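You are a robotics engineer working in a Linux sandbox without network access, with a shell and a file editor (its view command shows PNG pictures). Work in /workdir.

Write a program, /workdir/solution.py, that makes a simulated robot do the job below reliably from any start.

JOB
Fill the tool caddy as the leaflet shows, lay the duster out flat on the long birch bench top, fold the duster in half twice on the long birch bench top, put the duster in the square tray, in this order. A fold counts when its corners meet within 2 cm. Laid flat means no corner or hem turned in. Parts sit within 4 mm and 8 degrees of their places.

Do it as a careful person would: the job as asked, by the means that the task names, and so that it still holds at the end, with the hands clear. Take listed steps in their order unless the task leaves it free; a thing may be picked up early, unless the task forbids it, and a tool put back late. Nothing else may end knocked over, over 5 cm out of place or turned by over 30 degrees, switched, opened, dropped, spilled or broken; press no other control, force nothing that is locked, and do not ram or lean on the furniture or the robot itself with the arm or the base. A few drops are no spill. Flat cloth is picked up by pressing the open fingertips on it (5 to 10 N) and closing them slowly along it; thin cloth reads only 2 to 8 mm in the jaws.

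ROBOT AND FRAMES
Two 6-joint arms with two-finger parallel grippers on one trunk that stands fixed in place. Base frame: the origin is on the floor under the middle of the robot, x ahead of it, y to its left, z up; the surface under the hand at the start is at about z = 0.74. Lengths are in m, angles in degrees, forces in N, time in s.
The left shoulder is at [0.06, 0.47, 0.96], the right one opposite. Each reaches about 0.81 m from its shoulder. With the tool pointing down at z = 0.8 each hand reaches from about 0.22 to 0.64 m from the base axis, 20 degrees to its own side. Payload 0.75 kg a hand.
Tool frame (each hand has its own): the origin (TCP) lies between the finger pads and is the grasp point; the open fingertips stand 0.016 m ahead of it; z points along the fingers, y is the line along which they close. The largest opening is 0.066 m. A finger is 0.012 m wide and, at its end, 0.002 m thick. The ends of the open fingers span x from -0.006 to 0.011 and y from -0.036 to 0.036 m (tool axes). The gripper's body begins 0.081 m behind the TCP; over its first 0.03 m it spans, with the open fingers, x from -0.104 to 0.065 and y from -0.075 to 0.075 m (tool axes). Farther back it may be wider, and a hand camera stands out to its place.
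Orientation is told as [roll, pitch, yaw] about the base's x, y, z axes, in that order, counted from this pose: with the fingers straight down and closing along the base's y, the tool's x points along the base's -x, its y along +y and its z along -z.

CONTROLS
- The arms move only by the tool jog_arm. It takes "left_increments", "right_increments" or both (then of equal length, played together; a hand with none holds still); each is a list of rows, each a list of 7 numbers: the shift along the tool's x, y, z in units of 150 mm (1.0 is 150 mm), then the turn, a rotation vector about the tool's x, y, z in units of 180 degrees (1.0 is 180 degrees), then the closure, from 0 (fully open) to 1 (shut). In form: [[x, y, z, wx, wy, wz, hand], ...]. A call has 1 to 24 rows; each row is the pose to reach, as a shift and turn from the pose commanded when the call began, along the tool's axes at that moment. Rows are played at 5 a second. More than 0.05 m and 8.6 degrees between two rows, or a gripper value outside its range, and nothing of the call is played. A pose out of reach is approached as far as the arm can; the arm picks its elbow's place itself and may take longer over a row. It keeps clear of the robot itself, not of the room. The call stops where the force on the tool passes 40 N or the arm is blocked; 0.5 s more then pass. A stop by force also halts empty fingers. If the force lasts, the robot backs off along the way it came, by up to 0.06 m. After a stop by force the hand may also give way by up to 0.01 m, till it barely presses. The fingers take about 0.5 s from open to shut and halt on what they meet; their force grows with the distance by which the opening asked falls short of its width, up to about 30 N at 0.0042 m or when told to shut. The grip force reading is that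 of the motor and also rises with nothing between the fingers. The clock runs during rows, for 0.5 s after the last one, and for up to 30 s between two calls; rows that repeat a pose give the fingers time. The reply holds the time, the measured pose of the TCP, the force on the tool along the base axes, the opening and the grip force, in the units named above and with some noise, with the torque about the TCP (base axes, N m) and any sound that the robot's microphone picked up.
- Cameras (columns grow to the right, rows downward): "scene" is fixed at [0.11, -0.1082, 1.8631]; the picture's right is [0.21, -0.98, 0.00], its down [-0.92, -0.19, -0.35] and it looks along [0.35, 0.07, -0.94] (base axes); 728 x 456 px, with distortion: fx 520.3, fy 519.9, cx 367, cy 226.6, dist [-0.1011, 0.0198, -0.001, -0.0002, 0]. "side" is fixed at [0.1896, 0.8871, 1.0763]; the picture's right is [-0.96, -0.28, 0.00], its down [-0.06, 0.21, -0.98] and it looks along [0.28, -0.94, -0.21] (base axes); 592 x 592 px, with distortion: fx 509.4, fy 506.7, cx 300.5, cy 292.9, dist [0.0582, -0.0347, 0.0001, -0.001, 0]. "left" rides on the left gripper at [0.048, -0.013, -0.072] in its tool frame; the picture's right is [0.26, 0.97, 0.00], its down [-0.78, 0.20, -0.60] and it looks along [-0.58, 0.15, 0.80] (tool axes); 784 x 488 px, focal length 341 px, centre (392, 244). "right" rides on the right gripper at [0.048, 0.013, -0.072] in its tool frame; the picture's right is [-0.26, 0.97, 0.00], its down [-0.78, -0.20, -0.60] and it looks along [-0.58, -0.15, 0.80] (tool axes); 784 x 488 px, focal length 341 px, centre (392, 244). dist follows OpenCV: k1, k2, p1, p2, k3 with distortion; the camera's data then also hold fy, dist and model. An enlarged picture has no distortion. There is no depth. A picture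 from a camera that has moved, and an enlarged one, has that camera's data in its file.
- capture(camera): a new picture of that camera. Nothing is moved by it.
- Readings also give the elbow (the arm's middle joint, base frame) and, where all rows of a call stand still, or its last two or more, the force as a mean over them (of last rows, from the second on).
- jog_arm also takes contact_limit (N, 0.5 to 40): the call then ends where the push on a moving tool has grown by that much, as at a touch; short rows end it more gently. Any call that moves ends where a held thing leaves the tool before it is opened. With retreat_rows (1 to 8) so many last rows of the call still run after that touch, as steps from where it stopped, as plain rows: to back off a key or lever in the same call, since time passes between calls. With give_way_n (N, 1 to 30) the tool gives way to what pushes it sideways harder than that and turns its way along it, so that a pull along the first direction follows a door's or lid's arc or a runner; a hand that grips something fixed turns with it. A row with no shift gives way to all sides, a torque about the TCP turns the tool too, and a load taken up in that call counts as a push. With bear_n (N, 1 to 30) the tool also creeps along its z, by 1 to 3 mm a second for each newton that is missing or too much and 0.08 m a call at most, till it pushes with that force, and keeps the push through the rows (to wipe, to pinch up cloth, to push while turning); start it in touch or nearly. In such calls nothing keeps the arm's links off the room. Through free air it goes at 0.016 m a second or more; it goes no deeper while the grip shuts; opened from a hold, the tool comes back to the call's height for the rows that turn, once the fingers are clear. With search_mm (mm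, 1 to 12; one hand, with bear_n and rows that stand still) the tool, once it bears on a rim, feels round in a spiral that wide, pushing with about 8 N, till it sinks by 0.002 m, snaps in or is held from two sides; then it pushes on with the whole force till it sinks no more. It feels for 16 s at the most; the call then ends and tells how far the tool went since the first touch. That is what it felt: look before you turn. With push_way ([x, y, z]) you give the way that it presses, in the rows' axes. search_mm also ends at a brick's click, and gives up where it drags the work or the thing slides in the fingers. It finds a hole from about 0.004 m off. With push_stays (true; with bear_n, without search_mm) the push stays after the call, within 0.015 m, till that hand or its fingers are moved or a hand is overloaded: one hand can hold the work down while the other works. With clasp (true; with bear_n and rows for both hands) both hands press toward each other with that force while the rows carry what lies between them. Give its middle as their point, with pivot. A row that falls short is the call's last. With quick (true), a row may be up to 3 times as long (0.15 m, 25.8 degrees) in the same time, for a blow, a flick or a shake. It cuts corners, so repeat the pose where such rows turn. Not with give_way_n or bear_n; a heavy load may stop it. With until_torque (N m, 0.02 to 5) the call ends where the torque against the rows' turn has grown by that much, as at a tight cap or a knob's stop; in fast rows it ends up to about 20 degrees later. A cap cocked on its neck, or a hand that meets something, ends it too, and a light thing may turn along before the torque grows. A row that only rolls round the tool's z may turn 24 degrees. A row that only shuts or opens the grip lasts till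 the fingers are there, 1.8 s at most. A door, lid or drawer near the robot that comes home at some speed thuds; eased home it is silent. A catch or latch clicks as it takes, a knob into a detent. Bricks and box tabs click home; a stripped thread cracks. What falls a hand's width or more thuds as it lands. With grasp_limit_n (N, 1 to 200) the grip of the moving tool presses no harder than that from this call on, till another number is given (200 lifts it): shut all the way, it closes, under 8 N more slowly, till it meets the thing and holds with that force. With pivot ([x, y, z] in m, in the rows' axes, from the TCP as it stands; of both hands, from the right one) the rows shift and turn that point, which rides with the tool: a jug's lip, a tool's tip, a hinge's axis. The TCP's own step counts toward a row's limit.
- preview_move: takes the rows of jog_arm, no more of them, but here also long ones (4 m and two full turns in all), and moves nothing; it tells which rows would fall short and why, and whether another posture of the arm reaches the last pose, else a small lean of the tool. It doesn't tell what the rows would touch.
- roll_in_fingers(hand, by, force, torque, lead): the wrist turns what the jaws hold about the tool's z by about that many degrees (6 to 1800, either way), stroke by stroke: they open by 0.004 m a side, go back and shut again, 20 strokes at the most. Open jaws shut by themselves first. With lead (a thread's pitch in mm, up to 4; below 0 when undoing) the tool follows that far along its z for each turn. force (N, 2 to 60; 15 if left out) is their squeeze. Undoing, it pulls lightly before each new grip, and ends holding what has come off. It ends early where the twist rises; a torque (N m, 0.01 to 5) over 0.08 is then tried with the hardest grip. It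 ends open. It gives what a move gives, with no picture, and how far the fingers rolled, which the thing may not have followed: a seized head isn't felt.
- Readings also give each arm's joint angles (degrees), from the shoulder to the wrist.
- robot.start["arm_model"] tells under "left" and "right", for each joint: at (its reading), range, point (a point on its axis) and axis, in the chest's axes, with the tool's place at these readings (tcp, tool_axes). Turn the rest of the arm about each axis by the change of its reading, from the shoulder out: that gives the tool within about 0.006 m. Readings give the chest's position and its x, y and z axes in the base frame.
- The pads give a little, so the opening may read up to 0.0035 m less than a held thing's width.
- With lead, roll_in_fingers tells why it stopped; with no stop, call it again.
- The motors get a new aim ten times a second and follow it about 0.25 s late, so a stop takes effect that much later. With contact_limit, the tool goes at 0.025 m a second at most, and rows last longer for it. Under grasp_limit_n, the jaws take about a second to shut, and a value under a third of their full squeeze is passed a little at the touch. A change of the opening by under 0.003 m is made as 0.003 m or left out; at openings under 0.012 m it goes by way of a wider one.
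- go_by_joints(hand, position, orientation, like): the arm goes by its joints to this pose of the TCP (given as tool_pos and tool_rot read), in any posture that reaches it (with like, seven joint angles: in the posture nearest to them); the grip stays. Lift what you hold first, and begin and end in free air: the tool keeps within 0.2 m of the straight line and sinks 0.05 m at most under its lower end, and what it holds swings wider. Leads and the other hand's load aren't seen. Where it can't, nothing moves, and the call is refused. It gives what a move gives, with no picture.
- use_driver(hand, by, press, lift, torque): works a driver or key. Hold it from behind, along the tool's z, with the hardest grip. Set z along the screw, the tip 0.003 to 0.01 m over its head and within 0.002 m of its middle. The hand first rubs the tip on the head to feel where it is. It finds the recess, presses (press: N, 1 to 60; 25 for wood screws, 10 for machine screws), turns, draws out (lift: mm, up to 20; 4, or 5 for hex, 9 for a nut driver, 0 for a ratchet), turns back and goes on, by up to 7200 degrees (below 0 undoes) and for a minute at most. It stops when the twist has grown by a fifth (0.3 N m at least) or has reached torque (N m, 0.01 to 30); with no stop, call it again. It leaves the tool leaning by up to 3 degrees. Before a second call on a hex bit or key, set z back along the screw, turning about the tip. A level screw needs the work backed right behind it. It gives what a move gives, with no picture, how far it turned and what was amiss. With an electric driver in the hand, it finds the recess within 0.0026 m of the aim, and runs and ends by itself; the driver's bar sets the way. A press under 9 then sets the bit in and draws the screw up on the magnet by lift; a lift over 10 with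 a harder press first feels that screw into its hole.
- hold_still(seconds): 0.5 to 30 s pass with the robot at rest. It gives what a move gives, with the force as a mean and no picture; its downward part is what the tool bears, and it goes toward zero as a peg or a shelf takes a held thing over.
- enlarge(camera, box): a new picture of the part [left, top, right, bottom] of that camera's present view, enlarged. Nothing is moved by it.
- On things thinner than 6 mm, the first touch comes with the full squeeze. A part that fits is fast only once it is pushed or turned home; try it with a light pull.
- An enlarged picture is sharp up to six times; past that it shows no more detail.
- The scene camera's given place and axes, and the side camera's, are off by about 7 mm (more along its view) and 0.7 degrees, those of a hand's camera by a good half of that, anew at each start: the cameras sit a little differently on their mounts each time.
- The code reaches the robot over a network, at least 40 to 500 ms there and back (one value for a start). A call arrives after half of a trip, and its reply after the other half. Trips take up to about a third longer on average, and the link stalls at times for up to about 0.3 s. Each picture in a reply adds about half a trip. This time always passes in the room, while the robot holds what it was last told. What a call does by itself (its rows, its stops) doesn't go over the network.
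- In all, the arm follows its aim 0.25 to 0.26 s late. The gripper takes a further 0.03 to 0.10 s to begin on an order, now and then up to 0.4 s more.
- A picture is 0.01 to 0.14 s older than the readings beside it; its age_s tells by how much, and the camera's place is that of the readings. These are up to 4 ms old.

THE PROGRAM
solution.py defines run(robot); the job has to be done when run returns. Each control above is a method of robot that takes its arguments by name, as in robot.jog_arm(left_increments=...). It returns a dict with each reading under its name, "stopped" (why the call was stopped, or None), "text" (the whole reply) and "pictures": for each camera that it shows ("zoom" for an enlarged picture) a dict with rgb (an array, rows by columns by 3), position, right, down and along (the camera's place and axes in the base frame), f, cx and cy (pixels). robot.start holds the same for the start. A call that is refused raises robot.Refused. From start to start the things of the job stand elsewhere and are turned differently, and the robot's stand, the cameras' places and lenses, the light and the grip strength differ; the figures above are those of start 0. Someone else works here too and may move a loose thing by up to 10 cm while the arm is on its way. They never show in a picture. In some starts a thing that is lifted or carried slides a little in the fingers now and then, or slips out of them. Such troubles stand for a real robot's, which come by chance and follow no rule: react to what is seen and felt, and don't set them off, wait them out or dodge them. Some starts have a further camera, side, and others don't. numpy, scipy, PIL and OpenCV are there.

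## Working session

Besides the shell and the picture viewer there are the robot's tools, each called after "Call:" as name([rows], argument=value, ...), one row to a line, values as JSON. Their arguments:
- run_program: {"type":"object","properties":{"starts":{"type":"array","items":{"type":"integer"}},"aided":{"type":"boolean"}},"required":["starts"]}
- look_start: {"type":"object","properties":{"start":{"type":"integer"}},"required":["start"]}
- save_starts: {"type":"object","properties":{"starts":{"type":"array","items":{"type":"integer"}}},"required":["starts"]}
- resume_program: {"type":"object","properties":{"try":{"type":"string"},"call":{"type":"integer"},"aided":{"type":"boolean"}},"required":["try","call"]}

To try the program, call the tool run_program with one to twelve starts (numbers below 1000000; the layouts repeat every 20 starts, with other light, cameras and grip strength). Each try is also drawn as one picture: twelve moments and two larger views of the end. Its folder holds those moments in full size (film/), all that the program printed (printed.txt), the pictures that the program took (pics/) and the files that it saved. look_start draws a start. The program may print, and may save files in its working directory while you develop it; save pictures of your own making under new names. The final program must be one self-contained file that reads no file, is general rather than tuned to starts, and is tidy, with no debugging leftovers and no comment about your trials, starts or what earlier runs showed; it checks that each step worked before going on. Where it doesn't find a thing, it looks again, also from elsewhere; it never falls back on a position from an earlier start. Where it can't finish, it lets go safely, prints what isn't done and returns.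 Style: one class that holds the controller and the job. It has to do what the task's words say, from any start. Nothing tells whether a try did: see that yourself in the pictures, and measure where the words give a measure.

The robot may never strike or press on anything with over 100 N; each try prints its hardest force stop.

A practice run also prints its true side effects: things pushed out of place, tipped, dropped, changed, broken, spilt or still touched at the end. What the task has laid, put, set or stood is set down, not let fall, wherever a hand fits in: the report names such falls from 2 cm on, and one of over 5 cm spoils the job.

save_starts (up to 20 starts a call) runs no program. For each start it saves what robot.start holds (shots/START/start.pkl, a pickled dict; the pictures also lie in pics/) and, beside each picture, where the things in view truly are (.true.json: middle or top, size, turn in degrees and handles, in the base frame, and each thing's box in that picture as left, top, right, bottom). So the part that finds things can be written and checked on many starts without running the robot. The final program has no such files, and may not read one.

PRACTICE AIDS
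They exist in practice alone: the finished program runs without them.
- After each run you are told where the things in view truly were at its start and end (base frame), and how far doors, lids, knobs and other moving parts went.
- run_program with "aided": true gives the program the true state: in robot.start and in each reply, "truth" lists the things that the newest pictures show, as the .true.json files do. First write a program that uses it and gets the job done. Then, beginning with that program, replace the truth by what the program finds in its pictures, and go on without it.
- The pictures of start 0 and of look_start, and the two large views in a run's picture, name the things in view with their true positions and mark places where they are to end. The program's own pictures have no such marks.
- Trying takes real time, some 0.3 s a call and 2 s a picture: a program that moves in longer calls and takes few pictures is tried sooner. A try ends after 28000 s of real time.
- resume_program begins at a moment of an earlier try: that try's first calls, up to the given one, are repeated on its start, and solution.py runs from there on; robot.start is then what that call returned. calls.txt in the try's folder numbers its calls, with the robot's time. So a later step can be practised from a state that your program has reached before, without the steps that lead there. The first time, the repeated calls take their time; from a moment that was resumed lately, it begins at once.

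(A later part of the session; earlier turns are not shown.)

```bash
cd /workdir && cp -r parts dev/parts_071 && wc -l parts/*.py && cat parts/00_head.py parts/10_motion.py
```

```text
  227 parts/00_head.py
  273 parts/10_motion.py
  286 parts/20_camera.py
  106 parts/30_parts.py
  191 parts/40_caddy.py
  362 parts/50_cloth_moves.py
  150 parts/60_flatten.py
  113 parts/70_fold.py
   56 parts/80_work.py
 1764 total
"""Fill the tool caddy, then flatten the duster, fold it twice and put it in the tray.

Lengths are in metres, angles in radians unless a name says otherwise, and poses are
4 x 4 matrices in the base frame.
"""
from collections import namedtuple
from itertools import permutations, product
from types import SimpleNamespace as Record

import cv2
import numpy as np
from scipy import ndimage
from scipy.optimize import least_squares
from scipy.spatial.transform import Rotation

# The robot.
HANDS = ("left", "right")
SIDE = {"left": -1.0, "right": 1.0}
DEGREE = np.pi / 180
UP = np.array([0.0, 0.0, 1.0])
FINGERS_DOWN = np.diag([-1.0, 1.0, -1.0])
FLANGE = np.array([[0.0, 0.0, 1.0], [0.0, 1.0, 0.0], [-1.0, 0.0, 0.0]])
JOINT_LOW = DEGREE * np.array([-165, -95, 34, -100, 20, -168])
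JOINT_HIGH = DEGREE * np.array([165, 64, 165, 100, 120, 168])
JOINT_PLAY = DEGREE * np.array([[-0.3, -0.75, -0.4, -0.14, -0.14, -0.14],
                                [0.3, 0.5, 0.3, 0.14, 0.14, 0.14]])
JOINT_GIVE = 0.42 * DEGREE
PARKED = DEGREE * np.array([80, -20, 115, 0, 85, 0])
STAND = (0.2, 0.85)
REACH = 0.768
FULL_OPENING = 0.066
FINGERTIP = 0.016
HAND_CAMERA = np.array([0.048, 0.0, -0.072])

# The bench and the things on it.
BENCH = 0.74
BOARD = np.array([0.30, 0.25, 0.009])
CADDY = np.array([0.092, 0.172, 0.034])
BOARD_TOP = BENCH + BOARD[2]
CADDY_TOP = BOARD_TOP + CADDY[2]
TRAY = np.array([0.23, 0.23, 0.025])
WOOD = np.array([0.28, -0.42])
GREY = np.array([-0.03, 0.05])
# The caddy's holes as the leaflet shows them from above, and the coloured rings round them.
HOLES = {
    "red tube": (0.023, -0.056), "blue tube": (0.023, 0.0), "black tube": (0.023, 0.056),
    "yellow tube": (-0.023, 0.056), "dropper": (-0.023, 0.0), "punch": (-0.023, -0.056),
}
RINGS = {
    "red tube": (0.01685, (0.90, 0.46)), "blue tube": (0.01685, (-0.96, 1.13)),
    "black tube": (0.01685, (-0.27, 0.46)), "yellow tube": (0.01685, (-0.07, -0.77)),
    "punch": (0.01285, (-1.04, 0.31)),
}
# The parts, in the leaflet's order. Each is a profile of (height, half width, material up to there).
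PARTS = {colour + " tube": [(0, 0.012, colour), (0.001, 0.013, colour), (0.032, 0.013, colour),
                            (0.049, 0.013, "white"), (0.067, 0.0133, colour), (0.068, 0.0124, colour),
                            (0.068, 0, colour)] for colour in ("red", "blue", "black", "yellow")}
PARTS["dropper"] = [(0, 0.0105, "cream"), (0.0015, 0.012, "cream"), (0.0505, 0.012, "cream"),
                    (0.052, 0.0105, "cream"), (0.052, 0.0075, "cream"), (0.0615, 0.0075, "white"),
                    (0.066, 0.0032, "white"), (0.08, 0.0016, "white"), (0.08, 0, "white")]
PARTS["punch"] = [(0, 0.0078, "teal"), (0.0012, 0.009, "teal"), (0.0505, 0.009, "teal"),
                  (0.0595, 0.004, "teal"), (0.0595, 0.002, "teal"), (0.084, 0.002, "steel"),
                  (0.084, 0, "steel")]
# Materials: their tint, how pale it may look, and the range of their brightness (see shades).
MATERIALS = {
    "red": (1.15, 0.05, 0.4, 3.8, 5.2), "blue": (-0.68, 0.72, 0.5, 4.0, 5.3),
    "yellow": (0.22, -1.22, 0.55, 4.0, 5.3), "teal": (-0.82, -0.03, 0.5, 4.0, 5.1),
    "black": (0.02, 0.01, 0, 3.0, 4.2), "white": (0.02, -0.04, 0, 5.15, 6.0),
    "cream": (0.09, -0.34, 0.85, 4.6, 5.5), "steel": (0.01, -0.04, 0, 4.2, 5.1),
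}
HOLE_DEPTH = 0.024
GRIP_HEIGHT = 0.05
DUSTER = 0.30
MOST_LAYS = 30
MOST_ROUNDS = 5
STEPS = ["fill the caddy", "lay the duster flat", "fold it once", "fold it again", "put it in the tray"]
CORNERS = np.array([(-1, 1, 0), (-1, -1, 0), (1, -1, 0), (1, 1, 0)])

# A place to pinch cloth: the opening, the degrees that the pleat may be off, how sure it is to be a
# corner, the slope by which the fingertip on that side is to stand lower than the other, and the way
# toward the fingertip that is to stand still while the jaws close.
Grip = namedtuple("Grip", "point width leeway trust dip still", defaults=(0.0, np.zeros(3), np.zeros(3)))


def turn(vector):
    """The rotation matrix of a rotation vector."""
    return cv2.Rodrigues(np.array(vector, float))[0]


def turn_of(axes):
    """The rotation vector of a rotation matrix."""
    return Rotation.from_matrix(axes).as_rotvec()


def frame(position=(0, 0, 0), axes=np.eye(3)):
    pose = np.eye(4)
    pose[:3, :3], pose[:3, 3] = axes, position
    return pose


def nudge(six):
    """The pose made of a shift and a rotation vector."""
    return frame(six[:3], turn(six[3:]))


def difference(start, end):
    """The shift and rotation vector from one pose to another, in the axes of the first."""
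    step = np.linalg.inv(start) @ end
    return np.r_[step[:3, 3], turn_of(step[:3, :3])]


def carry(pose, points):
    return np.asarray(points) @ pose[:3, :3].T + pose[:3, 3]


def shifted(pose, shift):
    return frame(pose[:3, 3] + shift, pose[:3, :3])


def at_height(point, height):
    return np.array([point[0], point[1], height])


def pointing(yaw=0.0, lean=0.0, roll=0.0):
    """Tool axes with the fingers down, leaning toward the heading yaw."""
    return turn([0, 0, yaw]) @ turn([0, -lean, 0]) @ turn([roll, 0, 0]) @ FINGERS_DOWN


def length(vectors):
    return np.linalg.norm(vectors, axis=-1)


def unit(vectors):
    return vectors / np.maximum(length(vectors), 1e-12)[..., None]


def heading(vector):
    return np.arctan2(vector[1], vector[0])


def wrapped(angle):
    return (angle + np.pi) % (2 * np.pi) - np.pi


def spin(angle):
    return frame(axes=turn(angle * UP))


def circle(count):
    angles = np.arange(count) * 2 * np.pi / count
    return np.c_[np.cos(angles), np.sin(angles), np.zeros(count)]


def shades(rgb, blur=0.7):
    """Per pixel: log red over green, log blue over green, and log brightness."""
    logs = np.log(cv2.GaussianBlur(rgb.astype(np.float32), (0, 0), blur) + 10)
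    red, green, blue = cv2.split(logs)
    return cv2.merge([red - green, blue - green, (red + green + blue) / 3])


def likeness(colours, materials):
    """From 0 to 1, how well shades fit rows of the table of materials."""
    materials = np.asarray(materials)
    tint, bright = materials[..., :2], colours[..., 2]
    share = np.clip((colours[..., :2] * tint).sum(-1) / (tint ** 2).sum(-1), materials[..., 2], 1.15)
    hue = length(colours[..., :2] - share[..., None] * tint) / (0.11 + 0.08 * length(tint))
    light = (bright - np.clip(bright, materials[..., 3], materials[..., 4])) / 0.25
    return np.nan_to_num(np.exp(-(hue ** 2 + light ** 2) / 2))


def project(view, points, pose=None):
    """The pixels of points in a view, whose camera may be given another pose."""
    pose = view.pose if pose is None else pose
    local = (np.asarray(points) - pose[:3, 3]) @ pose[:3, :3]
    plane = local[..., :2] / np.maximum(local[..., 2:], 1e-3)
    if view.bend is not None:
        square = np.minimum((plane ** 2).sum(-1, keepdims=True), 2.0)
        plane = plane * (1 + view.bend[0] * square + view.bend[1] * square ** 2)
    return plane * view.focal + view.centre


def sample(image, pixels):
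    """The image's values at pixels, NaN outside it."""
    count = pixels.size // 2
    grid = np.resize(pixels.astype(np.float32), (count // 1000 + 1, 1000, 2))
    values = cv2.remap(image, grid, None, cv2.INTER_LINEAR, borderValue=(np.nan,) * 4)
    return values.reshape(-1, *image.shape[2:])[:count].reshape(pixels.shape[:-1] + image.shape[2:])


def ground(low, high, height, cell):
    """A grid of points on a level plane; rows go along x and columns along y."""
    x, y = np.meshgrid(np.arange(low[0], high[0], cell), np.arange(low[1], high[1], cell),
                       indexing="ij")
    return np.dstack([x, y, np.full_like(x, height)])


def annulus(inner, outer, cell):
    """A filter kernel that averages between two radii."""
    reach = int(0.026 / cell)
    radius = np.hypot(*np.mgrid[-reach:reach + 1, -reach:reach + 1]) * cell
    kernel = ((radius >= inner) & (radius <= outer)).astype(np.float32)
    return kernel / kernel.sum()


def mesh(profile):
    """The facets of a part, and each facet's four borders, which run anticlockwise round it."""
    rims = [(0, 0, profile[0][2])]
    for height, radius, material in profile:
        pieces = 1 + int((height - rims[-1][0]) / 0.007)
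        rims += [(*rim, material) for rim in np.linspace(rims[-1][:2], (height, radius), pieces + 1)[1:]]
    spokes = circle(24)
    square = np.minimum(1 / np.abs(spokes).max(1, keepdims=True), 1.34)
    corners = np.array([spokes * radius * (square if material == "cream" and radius > 0.01 else 1)
                        + height * UP for height, radius, material in rims])
    onward = np.roll(corners, -1, 1)
    starts = np.array([corners[:-1], onward[:-1], onward[1:], corners[1:]]).reshape(4, -1, 3)
    index = np.arange(starts.shape[1]).reshape(-1, 24)
    beyond = np.array([np.r_[index[:1], index[:-1]], np.roll(index, -1, 1),
                       np.r_[index[1:], index[-1:]], np.roll(index, 1, 1)]).ravel()
    middles, normals = starts.mean(0), np.cross(starts[2] - starts[0], starts[3] - starts[1])
    own = np.tile(index.ravel(), 4)
    materials = np.repeat([MATERIALS[material] for *_, material in rims[1:]], 24, 0)
    return Record(height=profile[-1][0], radius=profile[1][1], middles=middles, normals=normals,
                  own=own, beyond=beyond, materials=materials[own],
                  differ=(materials[own] != materials[beyond]).any(1),
                  convex=((middles[beyond] - middles[own]) * normals[own]).sum(1) < 1e-12,
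                  ends=np.stack([starts, np.roll(starts, -1, 0)], 2).reshape(-1, 2, 3))

class Job:
    """The arms' controller and the job. A step that cannot be done raises RuntimeError."""

    def __init__(self, robot):
        self.robot = robot
        self.state = robot.start
        self.links = {hand: self.measure_links(hand) for hand in HANDS}
        self.offsets = {hand: np.zeros(6) for hand in HANDS}
        self.lead = {hand: np.zeros(6) for hand in HANDS}
        self.closure = {hand: 0.0 for hand in HANDS}
        self.mounts = {camera: np.zeros(6) for camera in HANDS + ("scene",)}
        self.casts = {camera: np.zeros(3, np.float32) for camera in self.mounts}
        self.scene = None
        self.scene = self.view("scene", robot.start["pictures"]["scene"])
        self.sightings = []
        self.caddy = self.board = self.tray = self.origin = None
        self.parts, self.undone = {}, list(STEPS)
        self.pleats, self.released, self.smoothed, self.misses = {}, [], [], 0
        self.chance = np.random.default_rng(1)
        self.shapes = {name: mesh(profile) for name, profile in PARTS.items()}

    # ---- Kinematics ----

    def measure_links(self, hand):
        model = self.robot.start["arm_model"][hand]
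        shoulder, elbow, wrist = np.array(model["point"])[[1, 3, 5]]
        upper = elbow - shoulder
        outward = upper @ turn([0, 0, SIDE[hand] * model["at"][0] * DEGREE])[:, 0]
        return Record(shoulder=shoulder + self.state["chest position"], upper=length(upper),
                      crook=np.arctan2(outward, upper[2]) - model["at"][1] * DEGREE,
                      fore=length(wrist - elbow), hand=length(model["tcp"] - wrist))

    def forward(self, hand, joints):
        """The tool's pose at six joint angles."""
        links, side = self.links[hand], SIDE[hand]
        waist = turn([0, 0, side * joints[0]])
        fore = waist @ turn([0, joints[1] + joints[2] - np.pi / 2, 0])
        axes = (fore @ turn([side * joints[3], 0, 0]) @ turn([0, joints[4], 0])
                @ turn([side * joints[5], 0, 0]) @ FLANGE)
        upper = waist @ turn([0, joints[1] + links.crook, 0]) @ UP
        return frame(links.shoulder + links.upper * upper + links.fore * fore[:, 0]
                     + links.hand * axes[:, 2], axes)

    def inverse(self, hand, pose):
        """The joint angles for a tool pose; out of reach, the arm is stretched toward it."""
        links, side = self.links[hand], SIDE[hand]
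        wrist = pose[:3, 3] - links.hand * pose[:3, 2] - links.shoulder
        cosine = (wrist @ wrist - links.upper ** 2 - links.fore ** 2) / (2 * links.upper * links.fore)
        bend = np.arccos(np.clip(cosine, -1, 1))
        raised = np.arctan2(length(wrist[:2]), wrist[2]) - np.arctan2(
            links.fore * np.sin(bend), links.upper + links.fore * np.cos(bend))
        fore = turn([0, 0, heading(wrist)]) @ turn([0, raised + bend - np.pi / 2, 0])
        rest = fore.T @ pose[:3, :3] @ FLANGE.T
        return np.array([side * heading(wrist), raised - links.crook, bend + links.crook,
                         side * np.arctan2(rest[1, 0], -rest[2, 0]),
                         np.arccos(np.clip(rest[0, 0], -1, 1)),
                         side * np.arctan2(rest[0, 1], rest[0, 2])])

    def slack(self, hand, *poses):
        """How far the joints stay from their limits at these poses; negative if out of reach."""
        joints = np.array([self.inverse(hand, pose) for pose in poses])
        return min((joints - JOINT_LOW).min(), (JOINT_HIGH - joints).min())

    def read_joints(self, hand):
        angles = Rotation.from_euler("xyz", self.state[hand + "_tool_rot"], degrees=True)
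        return self.inverse(hand, frame(self.state[hand + "_tool_pos"],
                                        angles.as_matrix() @ FINGERS_DOWN))

    def joints(self, hand):
        return self.read_joints(hand) + self.offsets[hand]

    def pose(self, hand):
        """Where the tool truly is, as far as the calibration tells."""
        return self.forward(hand, self.joints(hand))

    def opening(self, hand):
        return self.state[hand + "_gripper_width"]

    # ---- Motion ----

    def call(self, control, **arguments):
        reply = getattr(self.robot, control)(**arguments)
        if "left_tool_pos" in reply:
            self.state = reply
        return reply

    def play(self, courses, closures=None, **options):
        """Play rows of joint angles for one or both hands; tells why they were stopped, if so.

        Friction leaves each joint behind its command, so the command is kept ahead by that play.
        """
        courses = {hand: np.c_[course, np.broadcast_to((closures or self.closure)[hand], len(course))]
                   for hand, course in courses.items()}
        while all(map(len, courses.values())):
            rows, aims = {}, {}
            for hand, course in self.subdivide(courses).items():
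                last, lead, wanted = self.joints(hand), self.lead[hand], self.lead[hand]
                start = self.forward(hand, last + lead - self.offsets[hand])
                rows[hand + "_increments"], courses[hand] = [], course[24:]
                for joints, grip in zip(course[:24, :6], course[:24, 6]):
                    wanted = np.clip(wanted + 3 * (joints - last), np.minimum(wanted, JOINT_PLAY[0]),
                                     np.maximum(wanted, JOINT_PLAY[1]))
                    lead = lead + np.clip(wanted - lead, -0.7 * DEGREE, 0.7 * DEGREE)
                    step = difference(start, self.forward(hand, joints + lead - self.offsets[hand]))
                    rows[hand + "_increments"].append(
                        np.r_[step[:3] / 0.15, step[3:] / np.pi, grip].tolist())
                    last, aims[hand] = joints, (joints + lead, float(grip))
            stopped = self.call("jog_arm", **rows, **options)["stopped"]
            for hand, (aim, grip) in aims.items():
                self.lead[hand] = np.clip(aim - self.joints(hand), *JOINT_PLAY) * (not stopped)
                self.lead[hand][1:3] = self.strain(hand)
                self.closure[hand] = grip
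            if stopped:
                return stopped
        return None

    def subdivide(self, courses):
        """Put rows in between wherever a course would step farther than a row may."""
        courses = {hand: np.vstack([np.r_[self.joints(hand), course[0, 6]], course])
                   for hand, course in courses.items()}
        count = len(next(iter(courses.values())))
        pieces = [max(self.rows_needed(hand, np.linspace(*course[row:row + 2, :6], 3), 0.036, 6.4)
                      for hand, course in courses.items()) for row in range(count - 1)]
        times = [row + piece / many for row, many in enumerate(pieces) for piece in range(1, many + 1)]
        return {hand: np.array([np.interp(times, range(count), column) for column in course.T]).T
                for hand, course in courses.items()}

    def strain(self, hand):
        """How far the shoulder's and elbow's commands lead the joints, judged by the force."""
        links, joints = self.links[hand], self.joints(hand)
        waist = turn([0, 0, SIDE[hand] * joints[0]])
        elbow = links.shoulder + links.upper * waist @ turn([0, joints[1] + links.crook, 0]) @ UP
        levers = carry(self.pose(hand), -links.hand * UP) - [links.shoulder, elbow]
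        return -JOINT_GIVE * np.cross(levers, self.state[hand + "_wrist_force"]) @ waist[:, 1]

    def eased(self, hand, pose, pivot=0.0, margin=-0.04):
        """The pose, tilted outward about a point of the tool's axis until it is within reach."""
        point = carry(pose, pivot * UP)
        outward = unit(at_height(point - self.links[hand].shoulder, 0))
        best = (-np.inf, pose)
        for tilt in range(80):
            axes = turn(np.cross(outward, UP) * tilt * DEGREE) @ pose[:3, :3]
            tilted = frame(point - pivot * axes[:, 2], axes)
            slack = self.slack(hand, tilted)
            if slack > best[0]:
                best = (slack, tilted)
            if slack > margin:
                break
        if self.inverse(hand, best[1])[2] < JOINT_LOW[2] - 0.08:
            return self.eased(hand, shifted(pose, -0.01 * outward), pivot, margin)
        return best[1]

    def between(self, hand, start, end, fractions):
        """Joint rows along a straight line, turning the way that the wrist can follow."""
        change = self.inverse(hand, end) - self.inverse(hand, start)
        spin = SIDE[hand] * (change[0] - change[5]) * UP
        tilt = turn_of(turn(-spin) @ end[:3, :3] @ start[:3, :3].T)
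        margin = min(-0.04, self.slack(hand, start, end) - 0.01)
        poses = [frame(start[:3, 3] + part * (end[:3, 3] - start[:3, 3]),
                       turn(part * spin) @ turn(part * tilt) @ start[:3, :3]) for part in fractions]
        return [self.inverse(hand, self.eased(hand, pose, margin=margin)) for pose in poses]

    def rows_needed(self, hand, course, stride, degrees=5.5):
        poses = [self.forward(hand, joints) for joints in course]
        steps = np.array([difference(a, b) for a, b in zip(poses, poses[1:])])
        size = max(length(steps[:, :3]).max() / stride, length(steps[:, 3:]).max() / DEGREE / degrees)
        return max(1, int(np.ceil(size * len(steps) - 0.01)))

    def move(self, paths, stride=0.031, **options):
        """Take hands through their waypoints together, in straight lines."""
        paths = {hand: [self.pose(hand)] + list(np.reshape(path, (-1, 4, 4)))
                 for hand, path in paths.items()}
        courses = {hand: [] for hand in paths}
        legs = len(next(iter(paths.values()))) - 1
        for leg in range(legs):
            ends = {hand: path[leg:leg + 2] for hand, path in paths.items()}
            count = max(self.rows_needed(hand, self.between(hand, *pair, np.linspace(0, 1, 7)), stride)
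                        for hand, pair in ends.items())
            fractions = np.arange(1, count + 1) / count
            if leg == 0 and count > 2:
                fractions = np.r_[0.35 / count, fractions]
            if leg == legs - 1 and count > 1:
                fractions = np.r_[fractions[:-1], 1 - 0.3 / count, 1, 1]
            for hand, pair in ends.items():
                courses[hand] += self.between(hand, *pair, fractions)
        return self.play(courses, **options)

    def settle(self, goals, tolerance=0.003, tries=3):
        """Correct small misses until the hands rest at their goals; tells the miss that is left."""
        for left in range(tries, -1, -1):
            misses = {hand: difference(goal, self.pose(hand)) for hand, goal in goals.items()}
            misses = {hand: np.hypot(length(miss[:3]), 0.05 * length(miss[3:]))
                      for hand, miss in misses.items()}
            off = {hand: goals[hand] for hand in goals if misses[hand] > tolerance}
            if not off or not left:
                return max(misses.values())
            self.move(off)

    def trim(self, hand, spot, target, tolerance=0.001, tries=5):
        """Swing the wrist, which has the least play, until a spot of the tool is over a target."""
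        for _ in range(tries):
            pose = self.pose(hand)
            miss = at_height(target - carry(pose, spot), 0)
            if length(miss) < tolerance:
                return
            wrist = carry(pose, -self.links[hand].hand * UP)
            lever = carry(pose, spot) - wrist
            swing = turn(0.7 * np.cross(UP, miss) / lever[2])
            self.move({hand: frame(wrist + swing @ (pose[:3, 3] - wrist), swing @ pose[:3, :3])})

    def creep(self, hand, spot, shift):
        """Shift a spot of the tool a little; sideways by swinging the wrist, which has least play."""
        pose = self.pose(hand)
        point = carry(pose, spot)
        lever = point - carry(pose, -self.links[hand].hand * UP)
        swing = turn(np.cross(UP, shift) / min(lever[2], -0.15))
        axes = swing @ pose[:3, :3]
        step = difference(pose, frame(point + shift - axes @ spot, axes))
        count = 1 + int(length(shift) / 0.003)
        return self.call("jog_arm", **{hand + "_increments": [
            [*map(float, np.r_[step[:3] / 0.15, step[3:] / np.pi] * row / count), self.closure[hand]]
            for row in range(1, count + 1)]})["stopped"]

    def lower(self, hand, spot, target, tolerance, gate=0.0):
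        """Lower a spot of the tool to a target in small steps; tells how far above it that ended.

        The spot is kept over the target, and passes the height `gate` only once it is well so.
        It ends early where the arm no longer follows, which means a light touch.
        """
        lag, waits = 0.0, 0
        miss = target - carry(self.pose(hand), spot)
        for _ in range(36):
            height, aside = -miss[2], at_height(miss, 0)
            if height < 0.0015 or lag > (0.004 if self.strain(hand)[0] > 1.6 * DEGREE else 0.012):
                break
            down = min(np.clip(0.5 * abs(height - gate), 0.003, 0.012), height + 0.001)
            if height < gate - 0.003:
                aside *= length(aside) > 0.002
            elif height < gate + 0.006 and length(aside) > tolerance and waits < 5:
                down, waits = 0.0005, waits + 1
            if self.creep(hand, spot, 0.7 * aside - down * UP):
                break
            miss = target - carry(self.pose(hand), spot)
            lag = max(0.0, lag + down - (height + miss[2])) * (self.strain(hand)[0] > 0.4 * DEGREE)
        self.lead[hand][1:3] = self.strain(hand)
        return -miss[2]

    def set_opening(self, hands, width, rows=2, **options):
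        for_all = np.full(rows, 1 - width / FULL_OPENING)
        return self.play({hand: [self.joints(hand)] * rows for hand in hands},
                         {hand: for_all for hand in hands}, **options)

    def route(self, hand, goal, height):
        """Waypoints up to a safe height, across and down."""
        here = self.pose(hand)
        return [self.eased(hand, shifted(pose, UP * max(0, height - pose[2, 3])))
                for pose in (here, goal)] + [goal]

    def travel(self, goals, height=0.93, tolerance=0.004):
        """Bring hands to their goals over the top of everything on the bench."""
        stopped = self.move({hand: self.route(hand, goal, height) for hand, goal in goals.items()})
        if not stopped:
            self.settle(goals, tolerance)
        return stopped

    def park(self, *hands):
        """Take hands back over the robot's own stand, out of the scene camera's way."""
        goals = {hand: self.forward(hand, PARKED) for hand in hands}
        goals = {hand: goal for hand, goal in goals.items()
                 if length(goal[:3, 3] - self.pose(hand)[:3, 3]) > 0.03}
        if goals:
            self.travel(goals, 0.97, 0.03)
```

```bash
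cd /workdir && cat parts/50_cloth_moves.py
```

```text
    # ---- Seeing and handling cloth ----

    def choose_ground(self):
        """Fix the near left corner of the square between board and tray on which the duster is laid."""
        board = carry(self.board, CORNERS * BOARD / 2)
        spare = board[:, 1].min() - carry(self.tray, CORNERS * TRAY / 2)[:, 1].max() - DUSTER
        self.origin = np.array([max(board[:, 0].min() - 0.01, STAND[0] + 0.09),
                                board[:, 1].min() - np.clip(spare / 2, 0.01, 0.025), BENCH])

    def spot(self, ahead, across, height=0.0):
        """A point over the duster's square, counted from its near left corner."""
        return self.origin + (ahead, -across, height)

    def find_cloth(self, middle, reach, cell):
        """A view of the whole duster, a grid on the bench, its shades, and which of it is duster."""
        for _ in range(5):
            low, high = middle[:2] - reach, middle[:2] + reach
            view = self.look_down(low, high)
            grid = ground(low, high, BENCH + 0.003, cell)
            colours = np.nan_to_num(sample(view.shades, project(view, grid)))
            blue = colours[..., 1]
            yellow = np.median(blue[(blue < -0.1) & (blue > -0.5)]) - blue
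            labels, _ = ndimage.label(ndimage.binary_opening(yellow > 0.17, iterations=2))
            sizes = np.bincount(labels[(labels > 0) & (yellow > 0.45)], minlength=1)
            mask = ndimage.binary_fill_holes(labels == sizes.argmax())
            if sizes.max() * cell ** 2 < 0.002:
                middle, reach = self.spot(0.25, 0.15), (0.4, 0.7)
            elif mask.sum() > mask[3:-3, 3:-3].sum() or np.max(reach) > 0.5:
                middle, reach = grid[mask].mean(0), 0.33
            else:
                return view, grid, colours, mask
        raise RuntimeError("the duster was not found")

    def see_cloth(self, middle=None, reach=0.3):
        """The duster's outline as seen from above, with its tips and its corners from the near left on."""
        self.park(*set(HANDS) - set(self.pleats))
        cell = 0.001
        view, grid, colours, mask = self.find_cloth(self.spot(0.19, 0.19) if middle is None else middle, reach, cell)
        contour = max(cv2.findContours(np.uint8(mask), cv2.RETR_EXTERNAL, cv2.CHAIN_APPROX_NONE)[0],
                      key=len)[:, 0, ::-1]
        core = ndimage.binary_erosion(mask, iterations=4)
        cloth = Record(view=view, outline=grid[tuple(contour.T)], inside=grid[core], light=colours[core, 2],
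                       middle=grid[mask].mean(0), share=mask.sum() * (cell / DUSTER) ** 2,
                       yaw=((cv2.minAreaRect(np.float32(contour))[2] + 45) % 90 - 45) * DEGREE)
        cover = cv2.filter2D(np.float32(mask), -1, annulus(0, 0.025, cell))[tuple(contour.T)]
        cover = ndimage.gaussian_filter1d(cover, 2, mode="wrap")
        peaks = (cover == ndimage.minimum_filter1d(cover, 41, mode="wrap")) & (cover < 0.45)
        cloth.tips = [self.describe_tip(cloth, index) for index in np.flatnonzero(peaks)]
        self.find_corners(cloth)
        return cloth

    def describe_tip(self, cloth, index):
        """A point of the outline, the way into the cloth, and how much it looks like a bare corner."""
        point = cloth.outline[index]
        ways = [[unit(np.subtract(*cloth.outline.take(index + way * np.array(arc), 0, mode="wrap")))
                 for way in (-1, 1)] for arc in ((22, 4), (75, 25))]
        angle, broad = (np.degrees(np.arccos(np.clip(before @ after, -1, 1))) for before, after in ways)
        near = np.argsort(length(cloth.inside - point))[:400]
        square = max(np.exp(-((angle - 91) / 14) ** 2), 0.7 * np.exp(-((broad - 91) / 14) ** 2))
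        return Record(point=point, index=index, angle=angle,
                      inward=unit(unit(cloth.inside[near].mean(0) - point) + sum(ways[0])),
                      trust=square * min(1.0, 0.04 / cloth.light[near].std()))

    def find_corners(self, cloth):
        """Where the duster's sides would meet, and how far its outline falls short of these corners."""
        axes = turn(cloth.yaw * UP)
        corners, ends = [], []
        for signs in CORNERS:
            points = cloth.outline @ axes * signs
            near = length(points - points[points.sum(1).argmax()]) < 0.05
            corners.append(at_height(axes @ (points[near].max(0) * signs), BENCH))
            ends.append(at_height(cloth.outline[points.sum(1) > points.sum(1).max() - 0.002].mean(0), BENCH))
        cloth.corners, cloth.ends = np.array(corners), np.array(ends)
        cloth.gaps = length((cloth.outline - cloth.corners[:, None])[..., :2]).min(1)
        cloth.sides = length(np.roll(cloth.corners, -1, 0) - cloth.corners)

    def fingertip(self, hand):
        return carry(self.pose(hand), FINGERTIP * UP)

    def outward(self, hand, point):
        return heading(point - self.links[hand].shoulder)

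    def plan_pinch(self, hand, grip, along, other=None, either_way=False):
        """A pinch of a pleat with about the heading `along`, clear of all else; None if there is no room."""
        outward, point = self.outward(hand, grip.point), at_height(grip.point, BENCH)
        options = [(abs(lean) + 0.03 * swerve ** 2 + 12 * (1 - np.cos(along + (swerve + flip) * DEGREE - outward))
                    + (0 if either_way else flip / 4), along + (swerve + flip) * DEGREE, lean * DEGREE, swerve * DEGREE)
                   for swerve, flip, lean in product(range(-grip.leeway, grip.leeway + 1, 15), (0, 180),
                                                     range(-35, 36, 7))]
        points = self.gripper(grip.width)
        for _, yaw, lean, swerve in sorted(options):
            axes = pointing(yaw, lean)
            axes = turn(np.cross(UP, axes[:, 1]) * (axes[:, 1] @ grip.dip)) @ axes
            pose = frame(point - FINGERTIP * axes[:, 2], axes)
            if self.slack(hand, pose, shifted(pose, 0.05 * UP)) > 0.03:
                outside = carry(pose, points)
                if self.clearance(outside) > 0.002 and (
                        other is None or length(outside[:, None] - other.outside).min() > 0.04):
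                    return Record(hand=hand, point=point, pose=pose, outside=outside, width=grip.width,
                                  trust=grip.trust, along=along, yaw=outward + wrapped(yaw - outward),
                                  sweep=at_height(axes[:, 1], 0) * (axes[:, 1] @ grip.still) * grip.width / 2,
                                  swerve=swerve, tilt=np.zeros(3))
        return None

    def plan_pair(self, left, right):
        """Pinches for both hands with their pleats in line; None if there is no room."""
        along = heading(right.point - left.point)
        first = self.plan_pinch("left", left, along)
        second = first and self.plan_pinch("right", right, along, first)
        return second and (first, second)

    def tip_grip(self, tip):
        """A deep grip just inside a tip."""
        depth = min(0.0125 / np.sin(tip.angle * DEGREE / 2 + 0.01), 0.024) + 0.005 * min(self.misses, 2)
        return Grip(tip.point + depth * tip.inward, 0.036, 75, tip.trust)

    def hem_grip(self, cloth, corner, toward, trust=0.0, inset=0.016):
        """A shallow grip of the hem that runs from a corner toward a point."""
        along = unit(at_height(toward - corner, 0))
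        inward = unit(np.cross(UP, along) * (np.cross(UP, along) @ (cloth.middle - corner)))
        point = cloth.outline[length(cloth.outline - corner - inset * along + 0.006 * inward).argmin()]
        return Grip(point + (0.004 + 0.004 * min(self.misses, 2)) * inward, 0.028, 30, trust, -2 * DEGREE * inward)

    def pressing(self, hand, pose, force):
        """The joint angles to command so that the fingertips press straight down at a pose."""
        joints = self.inverse(hand, pose)
        sinks = np.array([carry(pose, FINGERTIP * UP)[2] - carry(self.forward(hand, joints + 0.001 * step),
                                                                 FINGERTIP * UP)[2] for step in np.eye(6)])
        return joints + JOINT_GIVE * force * sinks / 0.001

    def pinch(self, *plans, again=True):
        """Take the cloth with one or both hands, if need be `again`; tells whether all took it."""
        self.pleats.update({plan.hand: plan for plan in plans})
        self.smoothed = []
        self.park(*set(HANDS) - set(self.pleats))
        for plan in plans:
            self.closure[plan.hand] = 1 - plan.width / FULL_OPENING
        self.move({plan.hand: self.route(plan.hand, shifted(plan.pose, 0.05 * UP), 0.87) for plan in plans})
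        self.gather(plans)
        if empty := [plan for plan in plans if again and not self.has_cloth(plan.hand)]:
            self.move({plan.hand: shifted(plan.pose, 0.035 * UP) for plan in empty}, stride=0.015)
            self.set_opening([plan.hand for plan in empty], empty[0].width + 0.006)
            self.gather(empty)
        taken = all(map(self.has_cloth, self.pleats))
        self.misses = 0 if taken else self.misses + 1
        return taken

    def gather(self, plans, force=4):
        """Press the open fingertips on the cloth and close them along it."""
        self.move({plan.hand: shifted(plan.pose, 0.012 * UP) for plan in plans}, stride=0.015)
        lows, courses, closings = {}, {}, {}
        for plan in plans:
            hand = plan.hand
            self.trim(hand, FINGERTIP * UP, plan.point, 0.0015, 2)
            lows[hand] = shifted(self.pose(hand), UP * (BENCH - self.fingertip(hand)[2]))
            touch, press = self.inverse(hand, lows[hand]), self.pressing(hand, lows[hand], force)
            lows[hand] = shifted(lows[hand], plan.sweep)
            swept = self.pressing(hand, lows[hand], force)
            courses[hand] = [*np.linspace(self.joints(hand), touch, 3)[1:], *np.linspace(touch, press, 4), press,
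                             *np.linspace(press, swept, 9), swept, swept]
            closings[hand] = np.r_[[self.closure[hand]] * 8, np.linspace(self.closure[hand], 1, 9), 1]
        if self.play(courses, closings, grasp_limit_n=25):
            self.play({hand: course[-3:] for hand, course in courses.items()})
        self.move({hand: shifted(low, 0.006 * UP) for hand, low in lows.items()}, stride=0.005)
        for plan in plans:
            self.pinched(plan)

    def smooth(self, pin, outward):
        """Pin the cloth with one fingertip while the other one strokes it outward; tells if there was room."""
        hands = sorted(HANDS, key=lambda hand: length(pin - self.links[hand].shoulder))
        plans = (self.plan_pinch(hand, Grip(pin + outward * width / 2, width, leeway, 0.0, -2.5 * DEGREE * outward),
                                 heading(outward) + np.pi / 2, either_way=True)
                 for leeway, width, hand in product((15, 45), (0.066, 0.054), hands))
        plan = next(filter(None, plans), None)
        if plan:
            widths = np.linspace(0.004, plan.width, 10)
            outward = at_height(plan.pose[:3, 1], 0) * np.sign(plan.pose[:3, 1] @ outward)
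            self.rub(plan.hand, [shifted(plan.pose, outward * (width - plan.width) / 2) for width in widths], widths)
        return plan is not None

    def slide(self, cloth, shift, swing=0.0):
        """Press both fingertips on the duster near its leading edge, and draw and turn it on the bench."""
        way = unit(shift)
        point = cloth.middle + way * (((cloth.outline - cloth.middle) @ way).max() - 0.045)
        hands = sorted(HANDS, key=lambda hand: length(point - self.links[hand].shoulder))
        plans = (self.plan_pinch(hand, Grip(point, 0.06, 30), heading(way), either_way=True) for hand in hands)
        plan = next(filter(None, plans), None)
        if plan:
            hand, lever = plan.hand, plan.pose[:3, 3] - at_height(cloth.middle, BENCH)
            poses = [frame(plan.pose[:3, 3] + part * shift + turn(part * swing * UP) @ lever - lever,
                           turn(part * swing * UP) @ plan.pose[:3, :3])
                     for part in np.linspace(0, 1, 4 + int(length(shift) / 0.008))]
            self.rub(hand, poses, [plan.width] * len(poses))

    def rub(self, hand, poses, widths):
        """Press the fingertips lightly on the cloth, take them through poses and openings, and lift them."""
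        self.park(*set(HANDS) - {hand})
        self.closure[hand] = 1 - widths[0] / FULL_OPENING
        self.move({hand: self.route(hand, shifted(poses[0], 0.05 * UP), 0.85) + [shifted(poses[0], 0.015 * UP)]})
        rows = [self.pressing(hand, pose, 2) for pose in poses]
        self.play({hand: [*np.linspace(self.joints(hand), rows[0], 6)[1:], *rows, rows[-1]]},
                  {hand: 1 - np.r_[[widths[0]] * 5, widths, widths[-1]] / FULL_OPENING})
        self.move({hand: self.eased(hand, shifted(self.pose(hand), 0.05 * UP))}, stride=0.015)

    def has_cloth(self, hand):
        return 0.0005 < self.opening(hand) < 0.016

    def holding_pose(self, hand, point):
        """The tool pose with the fingertips at a point and the pleat about as wanted."""
        outward, pleat = self.outward(hand, point), self.pleats[hand]
        axes = turn(pleat.tilt) @ pointing(np.clip(pleat.yaw, outward - 2.3, outward + 2.3))
        return self.eased(hand, frame(point - FINGERTIP * axes[:, 2], axes), FINGERTIP, 0.06)

    def lead_cloth(self, paths, stride=0.025):
        """Take fingertips through points; tells whether the hands still have the cloth."""
        paths = {hand: list(path) for hand, path in paths.items()}
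        for _ in range(3):
            if not all(map(self.has_cloth, paths)):
                return False
            if not self.move({hand: [self.holding_pose(hand, point) for point in path]
                              for hand, path in paths.items()}, stride):
                break
            hand, path = next(iter(paths.items()))
            here = self.fingertip(hand)
            legs = [length(here - a) + length(here - b) - length(a - b) for a, b in zip(path, path[1:])]
            done = 1 + int(np.argmin(legs)) if legs and min(legs) < 0.01 else 0
            paths = {hand: path[done:] for hand, path in paths.items()}
        return all(map(self.has_cloth, paths))

    def let_go(self):
        """Open the hands that are at the cloth and lift them; what still hangs is laid down first."""
        if not self.pleats:
            return
        holding = [hand for hand in self.pleats if self.has_cloth(hand)]
        if len(holding) == 1 and self.fingertip(holding[0])[2] > BENCH + 0.045:
            self.park(*set(self.pleats) - set(holding))
            height = self.fingertip(holding[0])[2] - BENCH
            self.lead_cloth({holding[0]: [self.spot(0.2, 0.14, max(height, 0.15)), self.spot(0.04, 0.06, 0.012)]})
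            self.pleats = {holding[0]: self.pleats[holding[0]]}
        if not self.misses:
            self.released = [Record(point=at_height(self.fingertip(hand), BENCH), trust=self.pleats[hand].trust)
                             for hand in holding]
        self.set_opening(self.pleats, 0.024, 3)
        self.move({hand: [self.eased(hand, shifted(self.pose(hand), height * UP)) for height in (0.012, 0.07)]
                   for hand in self.pleats})
        self.pleats = {}

    def drag_out(self, plan):
        """Let the duster hang from one tip and lay it out behind that tip."""
        if self.pinch(plan) and self.lead_cloth({"right": [self.fingertip("right") + 0.15 * UP]}):
            plan.yaw = wrapped(plan.yaw - plan.along - 50 * DEGREE) + 15 * DEGREE
            self.lead_cloth({"right": [self.spot(*point) for point in (
                (0.24, 0.28, 0.44), (0.42, 0.35, 0.44), (0.42, 0.33, 0.39),
                (0.3, 0.235, 0.3), (0.07, 0.075, 0.06), (0.02, 0.04, 0.012))]}, 0.031)
        self.let_go()

    def lead_pair(self, path, span, skew=0.0):
        """Take the hands through points (ahead, height), the right one `skew` farther along the cloth."""
        onward = [unit(np.array([max(0.0, 0.14 - height), 0, -height])) for _, height in path]
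        return self.lead_cloth({hand: [self.spot(ahead, (DUSTER + SIDE[hand] * span) / 2, height)
                                       + SIDE[hand] * skew / 2 * way for (ahead, height), way in zip(path, onward)]
                                for hand in HANDS})

    def hoist(self, left, right):
        """Lift the pinched duster clear of the bench and draw it taut; tells how far apart the hands are."""
        apart = self.fingertip("right") - self.fingertip("left")
        span = min(length(apart) - 0.01, 0.265)
        middle = (self.fingertip("right") + self.fingertip("left")) / 2
        swing = wrapped(-np.pi / 2 - heading(apart))
        steps = 1 + int(abs(swing) / 0.5)
        for step in range(steps + 1):
            centre = middle + step / steps * (self.spot(0.12, DUSTER / 2) - middle)
            centre[2] = BENCH + 0.14 + 0.2 * step / steps
            half = span / 2 * turn(swing * step / steps * UP) @ unit(at_height(apart, 0))
            for plan in (left, right):
                plan.yaw += swing / steps * (step > 0)
            self.lead_cloth({hand: [centre + SIDE[hand] * half] for hand in HANDS}, 0.031)
        for span in np.linspace(min(span + 0.012, 0.265), 0.266, 2 + int((0.255 - span) / 0.014)):
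            self.lead_pair([(0.12, 0.34)], span)
            apart = length(self.fingertip("left") - self.fingertip("right"))
            if span - apart > 0.007:
                return apart
        return span

    def hem_lengths(self, cloth):
        """How much of the duster lies beyond the left and the right grip, going by its far corners."""
        return np.array([DUSTER - length((corner - self.fingertip(hand)) @ turn(cloth.yaw * UP)[:, :1])
                         for hand, corner in zip(HANDS, cloth.corners[:1:-1])])

    def spread(self, *plans):
        """Hold the duster taut by two points and lay it down, square, by drawing it toward the robot."""
        if self.pinch(*plans):
            span = self.hoist(self.pleats["left"], self.pleats["right"])
            shoulder = self.links["left"].shoulder - self.origin
            far = min(0.36, self.board[0, 3] + 0.235 - self.origin[0],
                      shoulder[0] + np.sqrt(REACH ** 2 - (shoulder[1] + (DUSTER - span) / 2) ** 2))
            path, skew, end = [], 0.0, 0.02
            for _ in range(2):
                path += [(far - 0.06, 0.345), (far, 0.31), (far - 0.05, 0.255), (min(0.22, far - 0.125), 0.195),
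                         (min(0.07, far - 0.28), 0.05), (min(0.04, far - 0.295), 0.01)]
                if not self.lead_pair(path, span, skew):
                    break
                cloth = self.see_cloth()
                hems = self.hem_lengths(cloth)
                self.say('hems', hems * 1000, round(cloth.yaw / DEGREE), round(span, 3))
                if cloth.sides[2] < 0.26 or cloth.sides[2] > 0.31 or hems.max() > 0.075:
                    break
                end = np.clip(hems.mean(), 0.02, 0.04)
                if path[0][1] < 0.3 or abs(hems[1] - hems[0]) < 0.012:
                    break
                path, skew = [(0.1, 0.2)], hems[1] - hems[0]
            self.lead_pair([(min(end, far - 0.295), 0.01)], span, skew)
        self.let_go()

    def plan_in_turn(self, left, right):
        """The first of two pinches on the left hem that have no room at once; None if that is no help."""
        along = heading(right.point - left.point)
        return (abs(along) < 50 * DEGREE and left.point[0] < self.origin[0] + 0.1
                and self.plan_pinch("right", right._replace(point=right.point - (0.04, 0, 0)), along)
                and self.plan_pinch("left", left, along))

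    def spread_in_turn(self, left, grip):
        """Take the near corner and draw it aside, which gives the right hand room at the far one."""
        aside = self.spot(-0.035, max(self.origin[1] - left.point[1] - 0.06, -0.05), 0.042)
        if self.pinch(left) and self.lead_cloth({"left": [left.point + 0.03 * UP, aside]}):
            cloth = self.see_cloth()
            expected = grip.point - (0.015, 0, 0)
            tips = [tip.point for tip in cloth.tips if length(tip.point - expected) < 0.07 and tip.angle < 130]
            corner = min(tips or cloth.outline, key=lambda point: length(point - expected))
            along = heading(corner - aside)
            left.yaw += wrapped(along - left.along)
            left.outside = carry(self.pose("left"), self.gripper(0))
            right = self.plan_pinch("right", self.hem_grip(cloth, corner, aside, grip.trust), along, left)
            self.say('second', round(length(corner - grip.point) * 1000), bool(right))
            if right:
                return self.spread(right)
            self.lead_cloth({"left": [self.spot(0.01, 0.015, 0.012)]})
        self.let_go()

    def draw_near(self, span, goal, skew=0.0):
        """Lift the held hem until the far one has slid to `goal` ahead; gives the duster as it is seen then."""
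        height = np.clip((0.26 - goal) / 0.7, 0.03, 0.14)
        for _ in range(4):
            if not self.lead_pair([(-0.01, height)], span, skew):
                return None
            cloth = self.see_cloth()
            right, left = cloth.corners[2:, 0] - self.origin[0] - goal
            if left < 0.008 and right < 0.015:
                break
            height = min(height + 0.6 * (left + right), 0.19)
            skew = np.clip(skew + left - right, -0.04, 0.04)
        return cloth

    def take_near_hem(self, plans, again=True):
        """Pinch the near corners and hold them square; tells how far apart they are, or None."""
        if not self.pinch(*plans, again=again):
            return None
        apart = plans[1].point - plans[0].point
        for plan in plans:
            plan.yaw += wrapped(-np.pi / 2 - heading(apart))
        return min(length(apart), 0.268)
```

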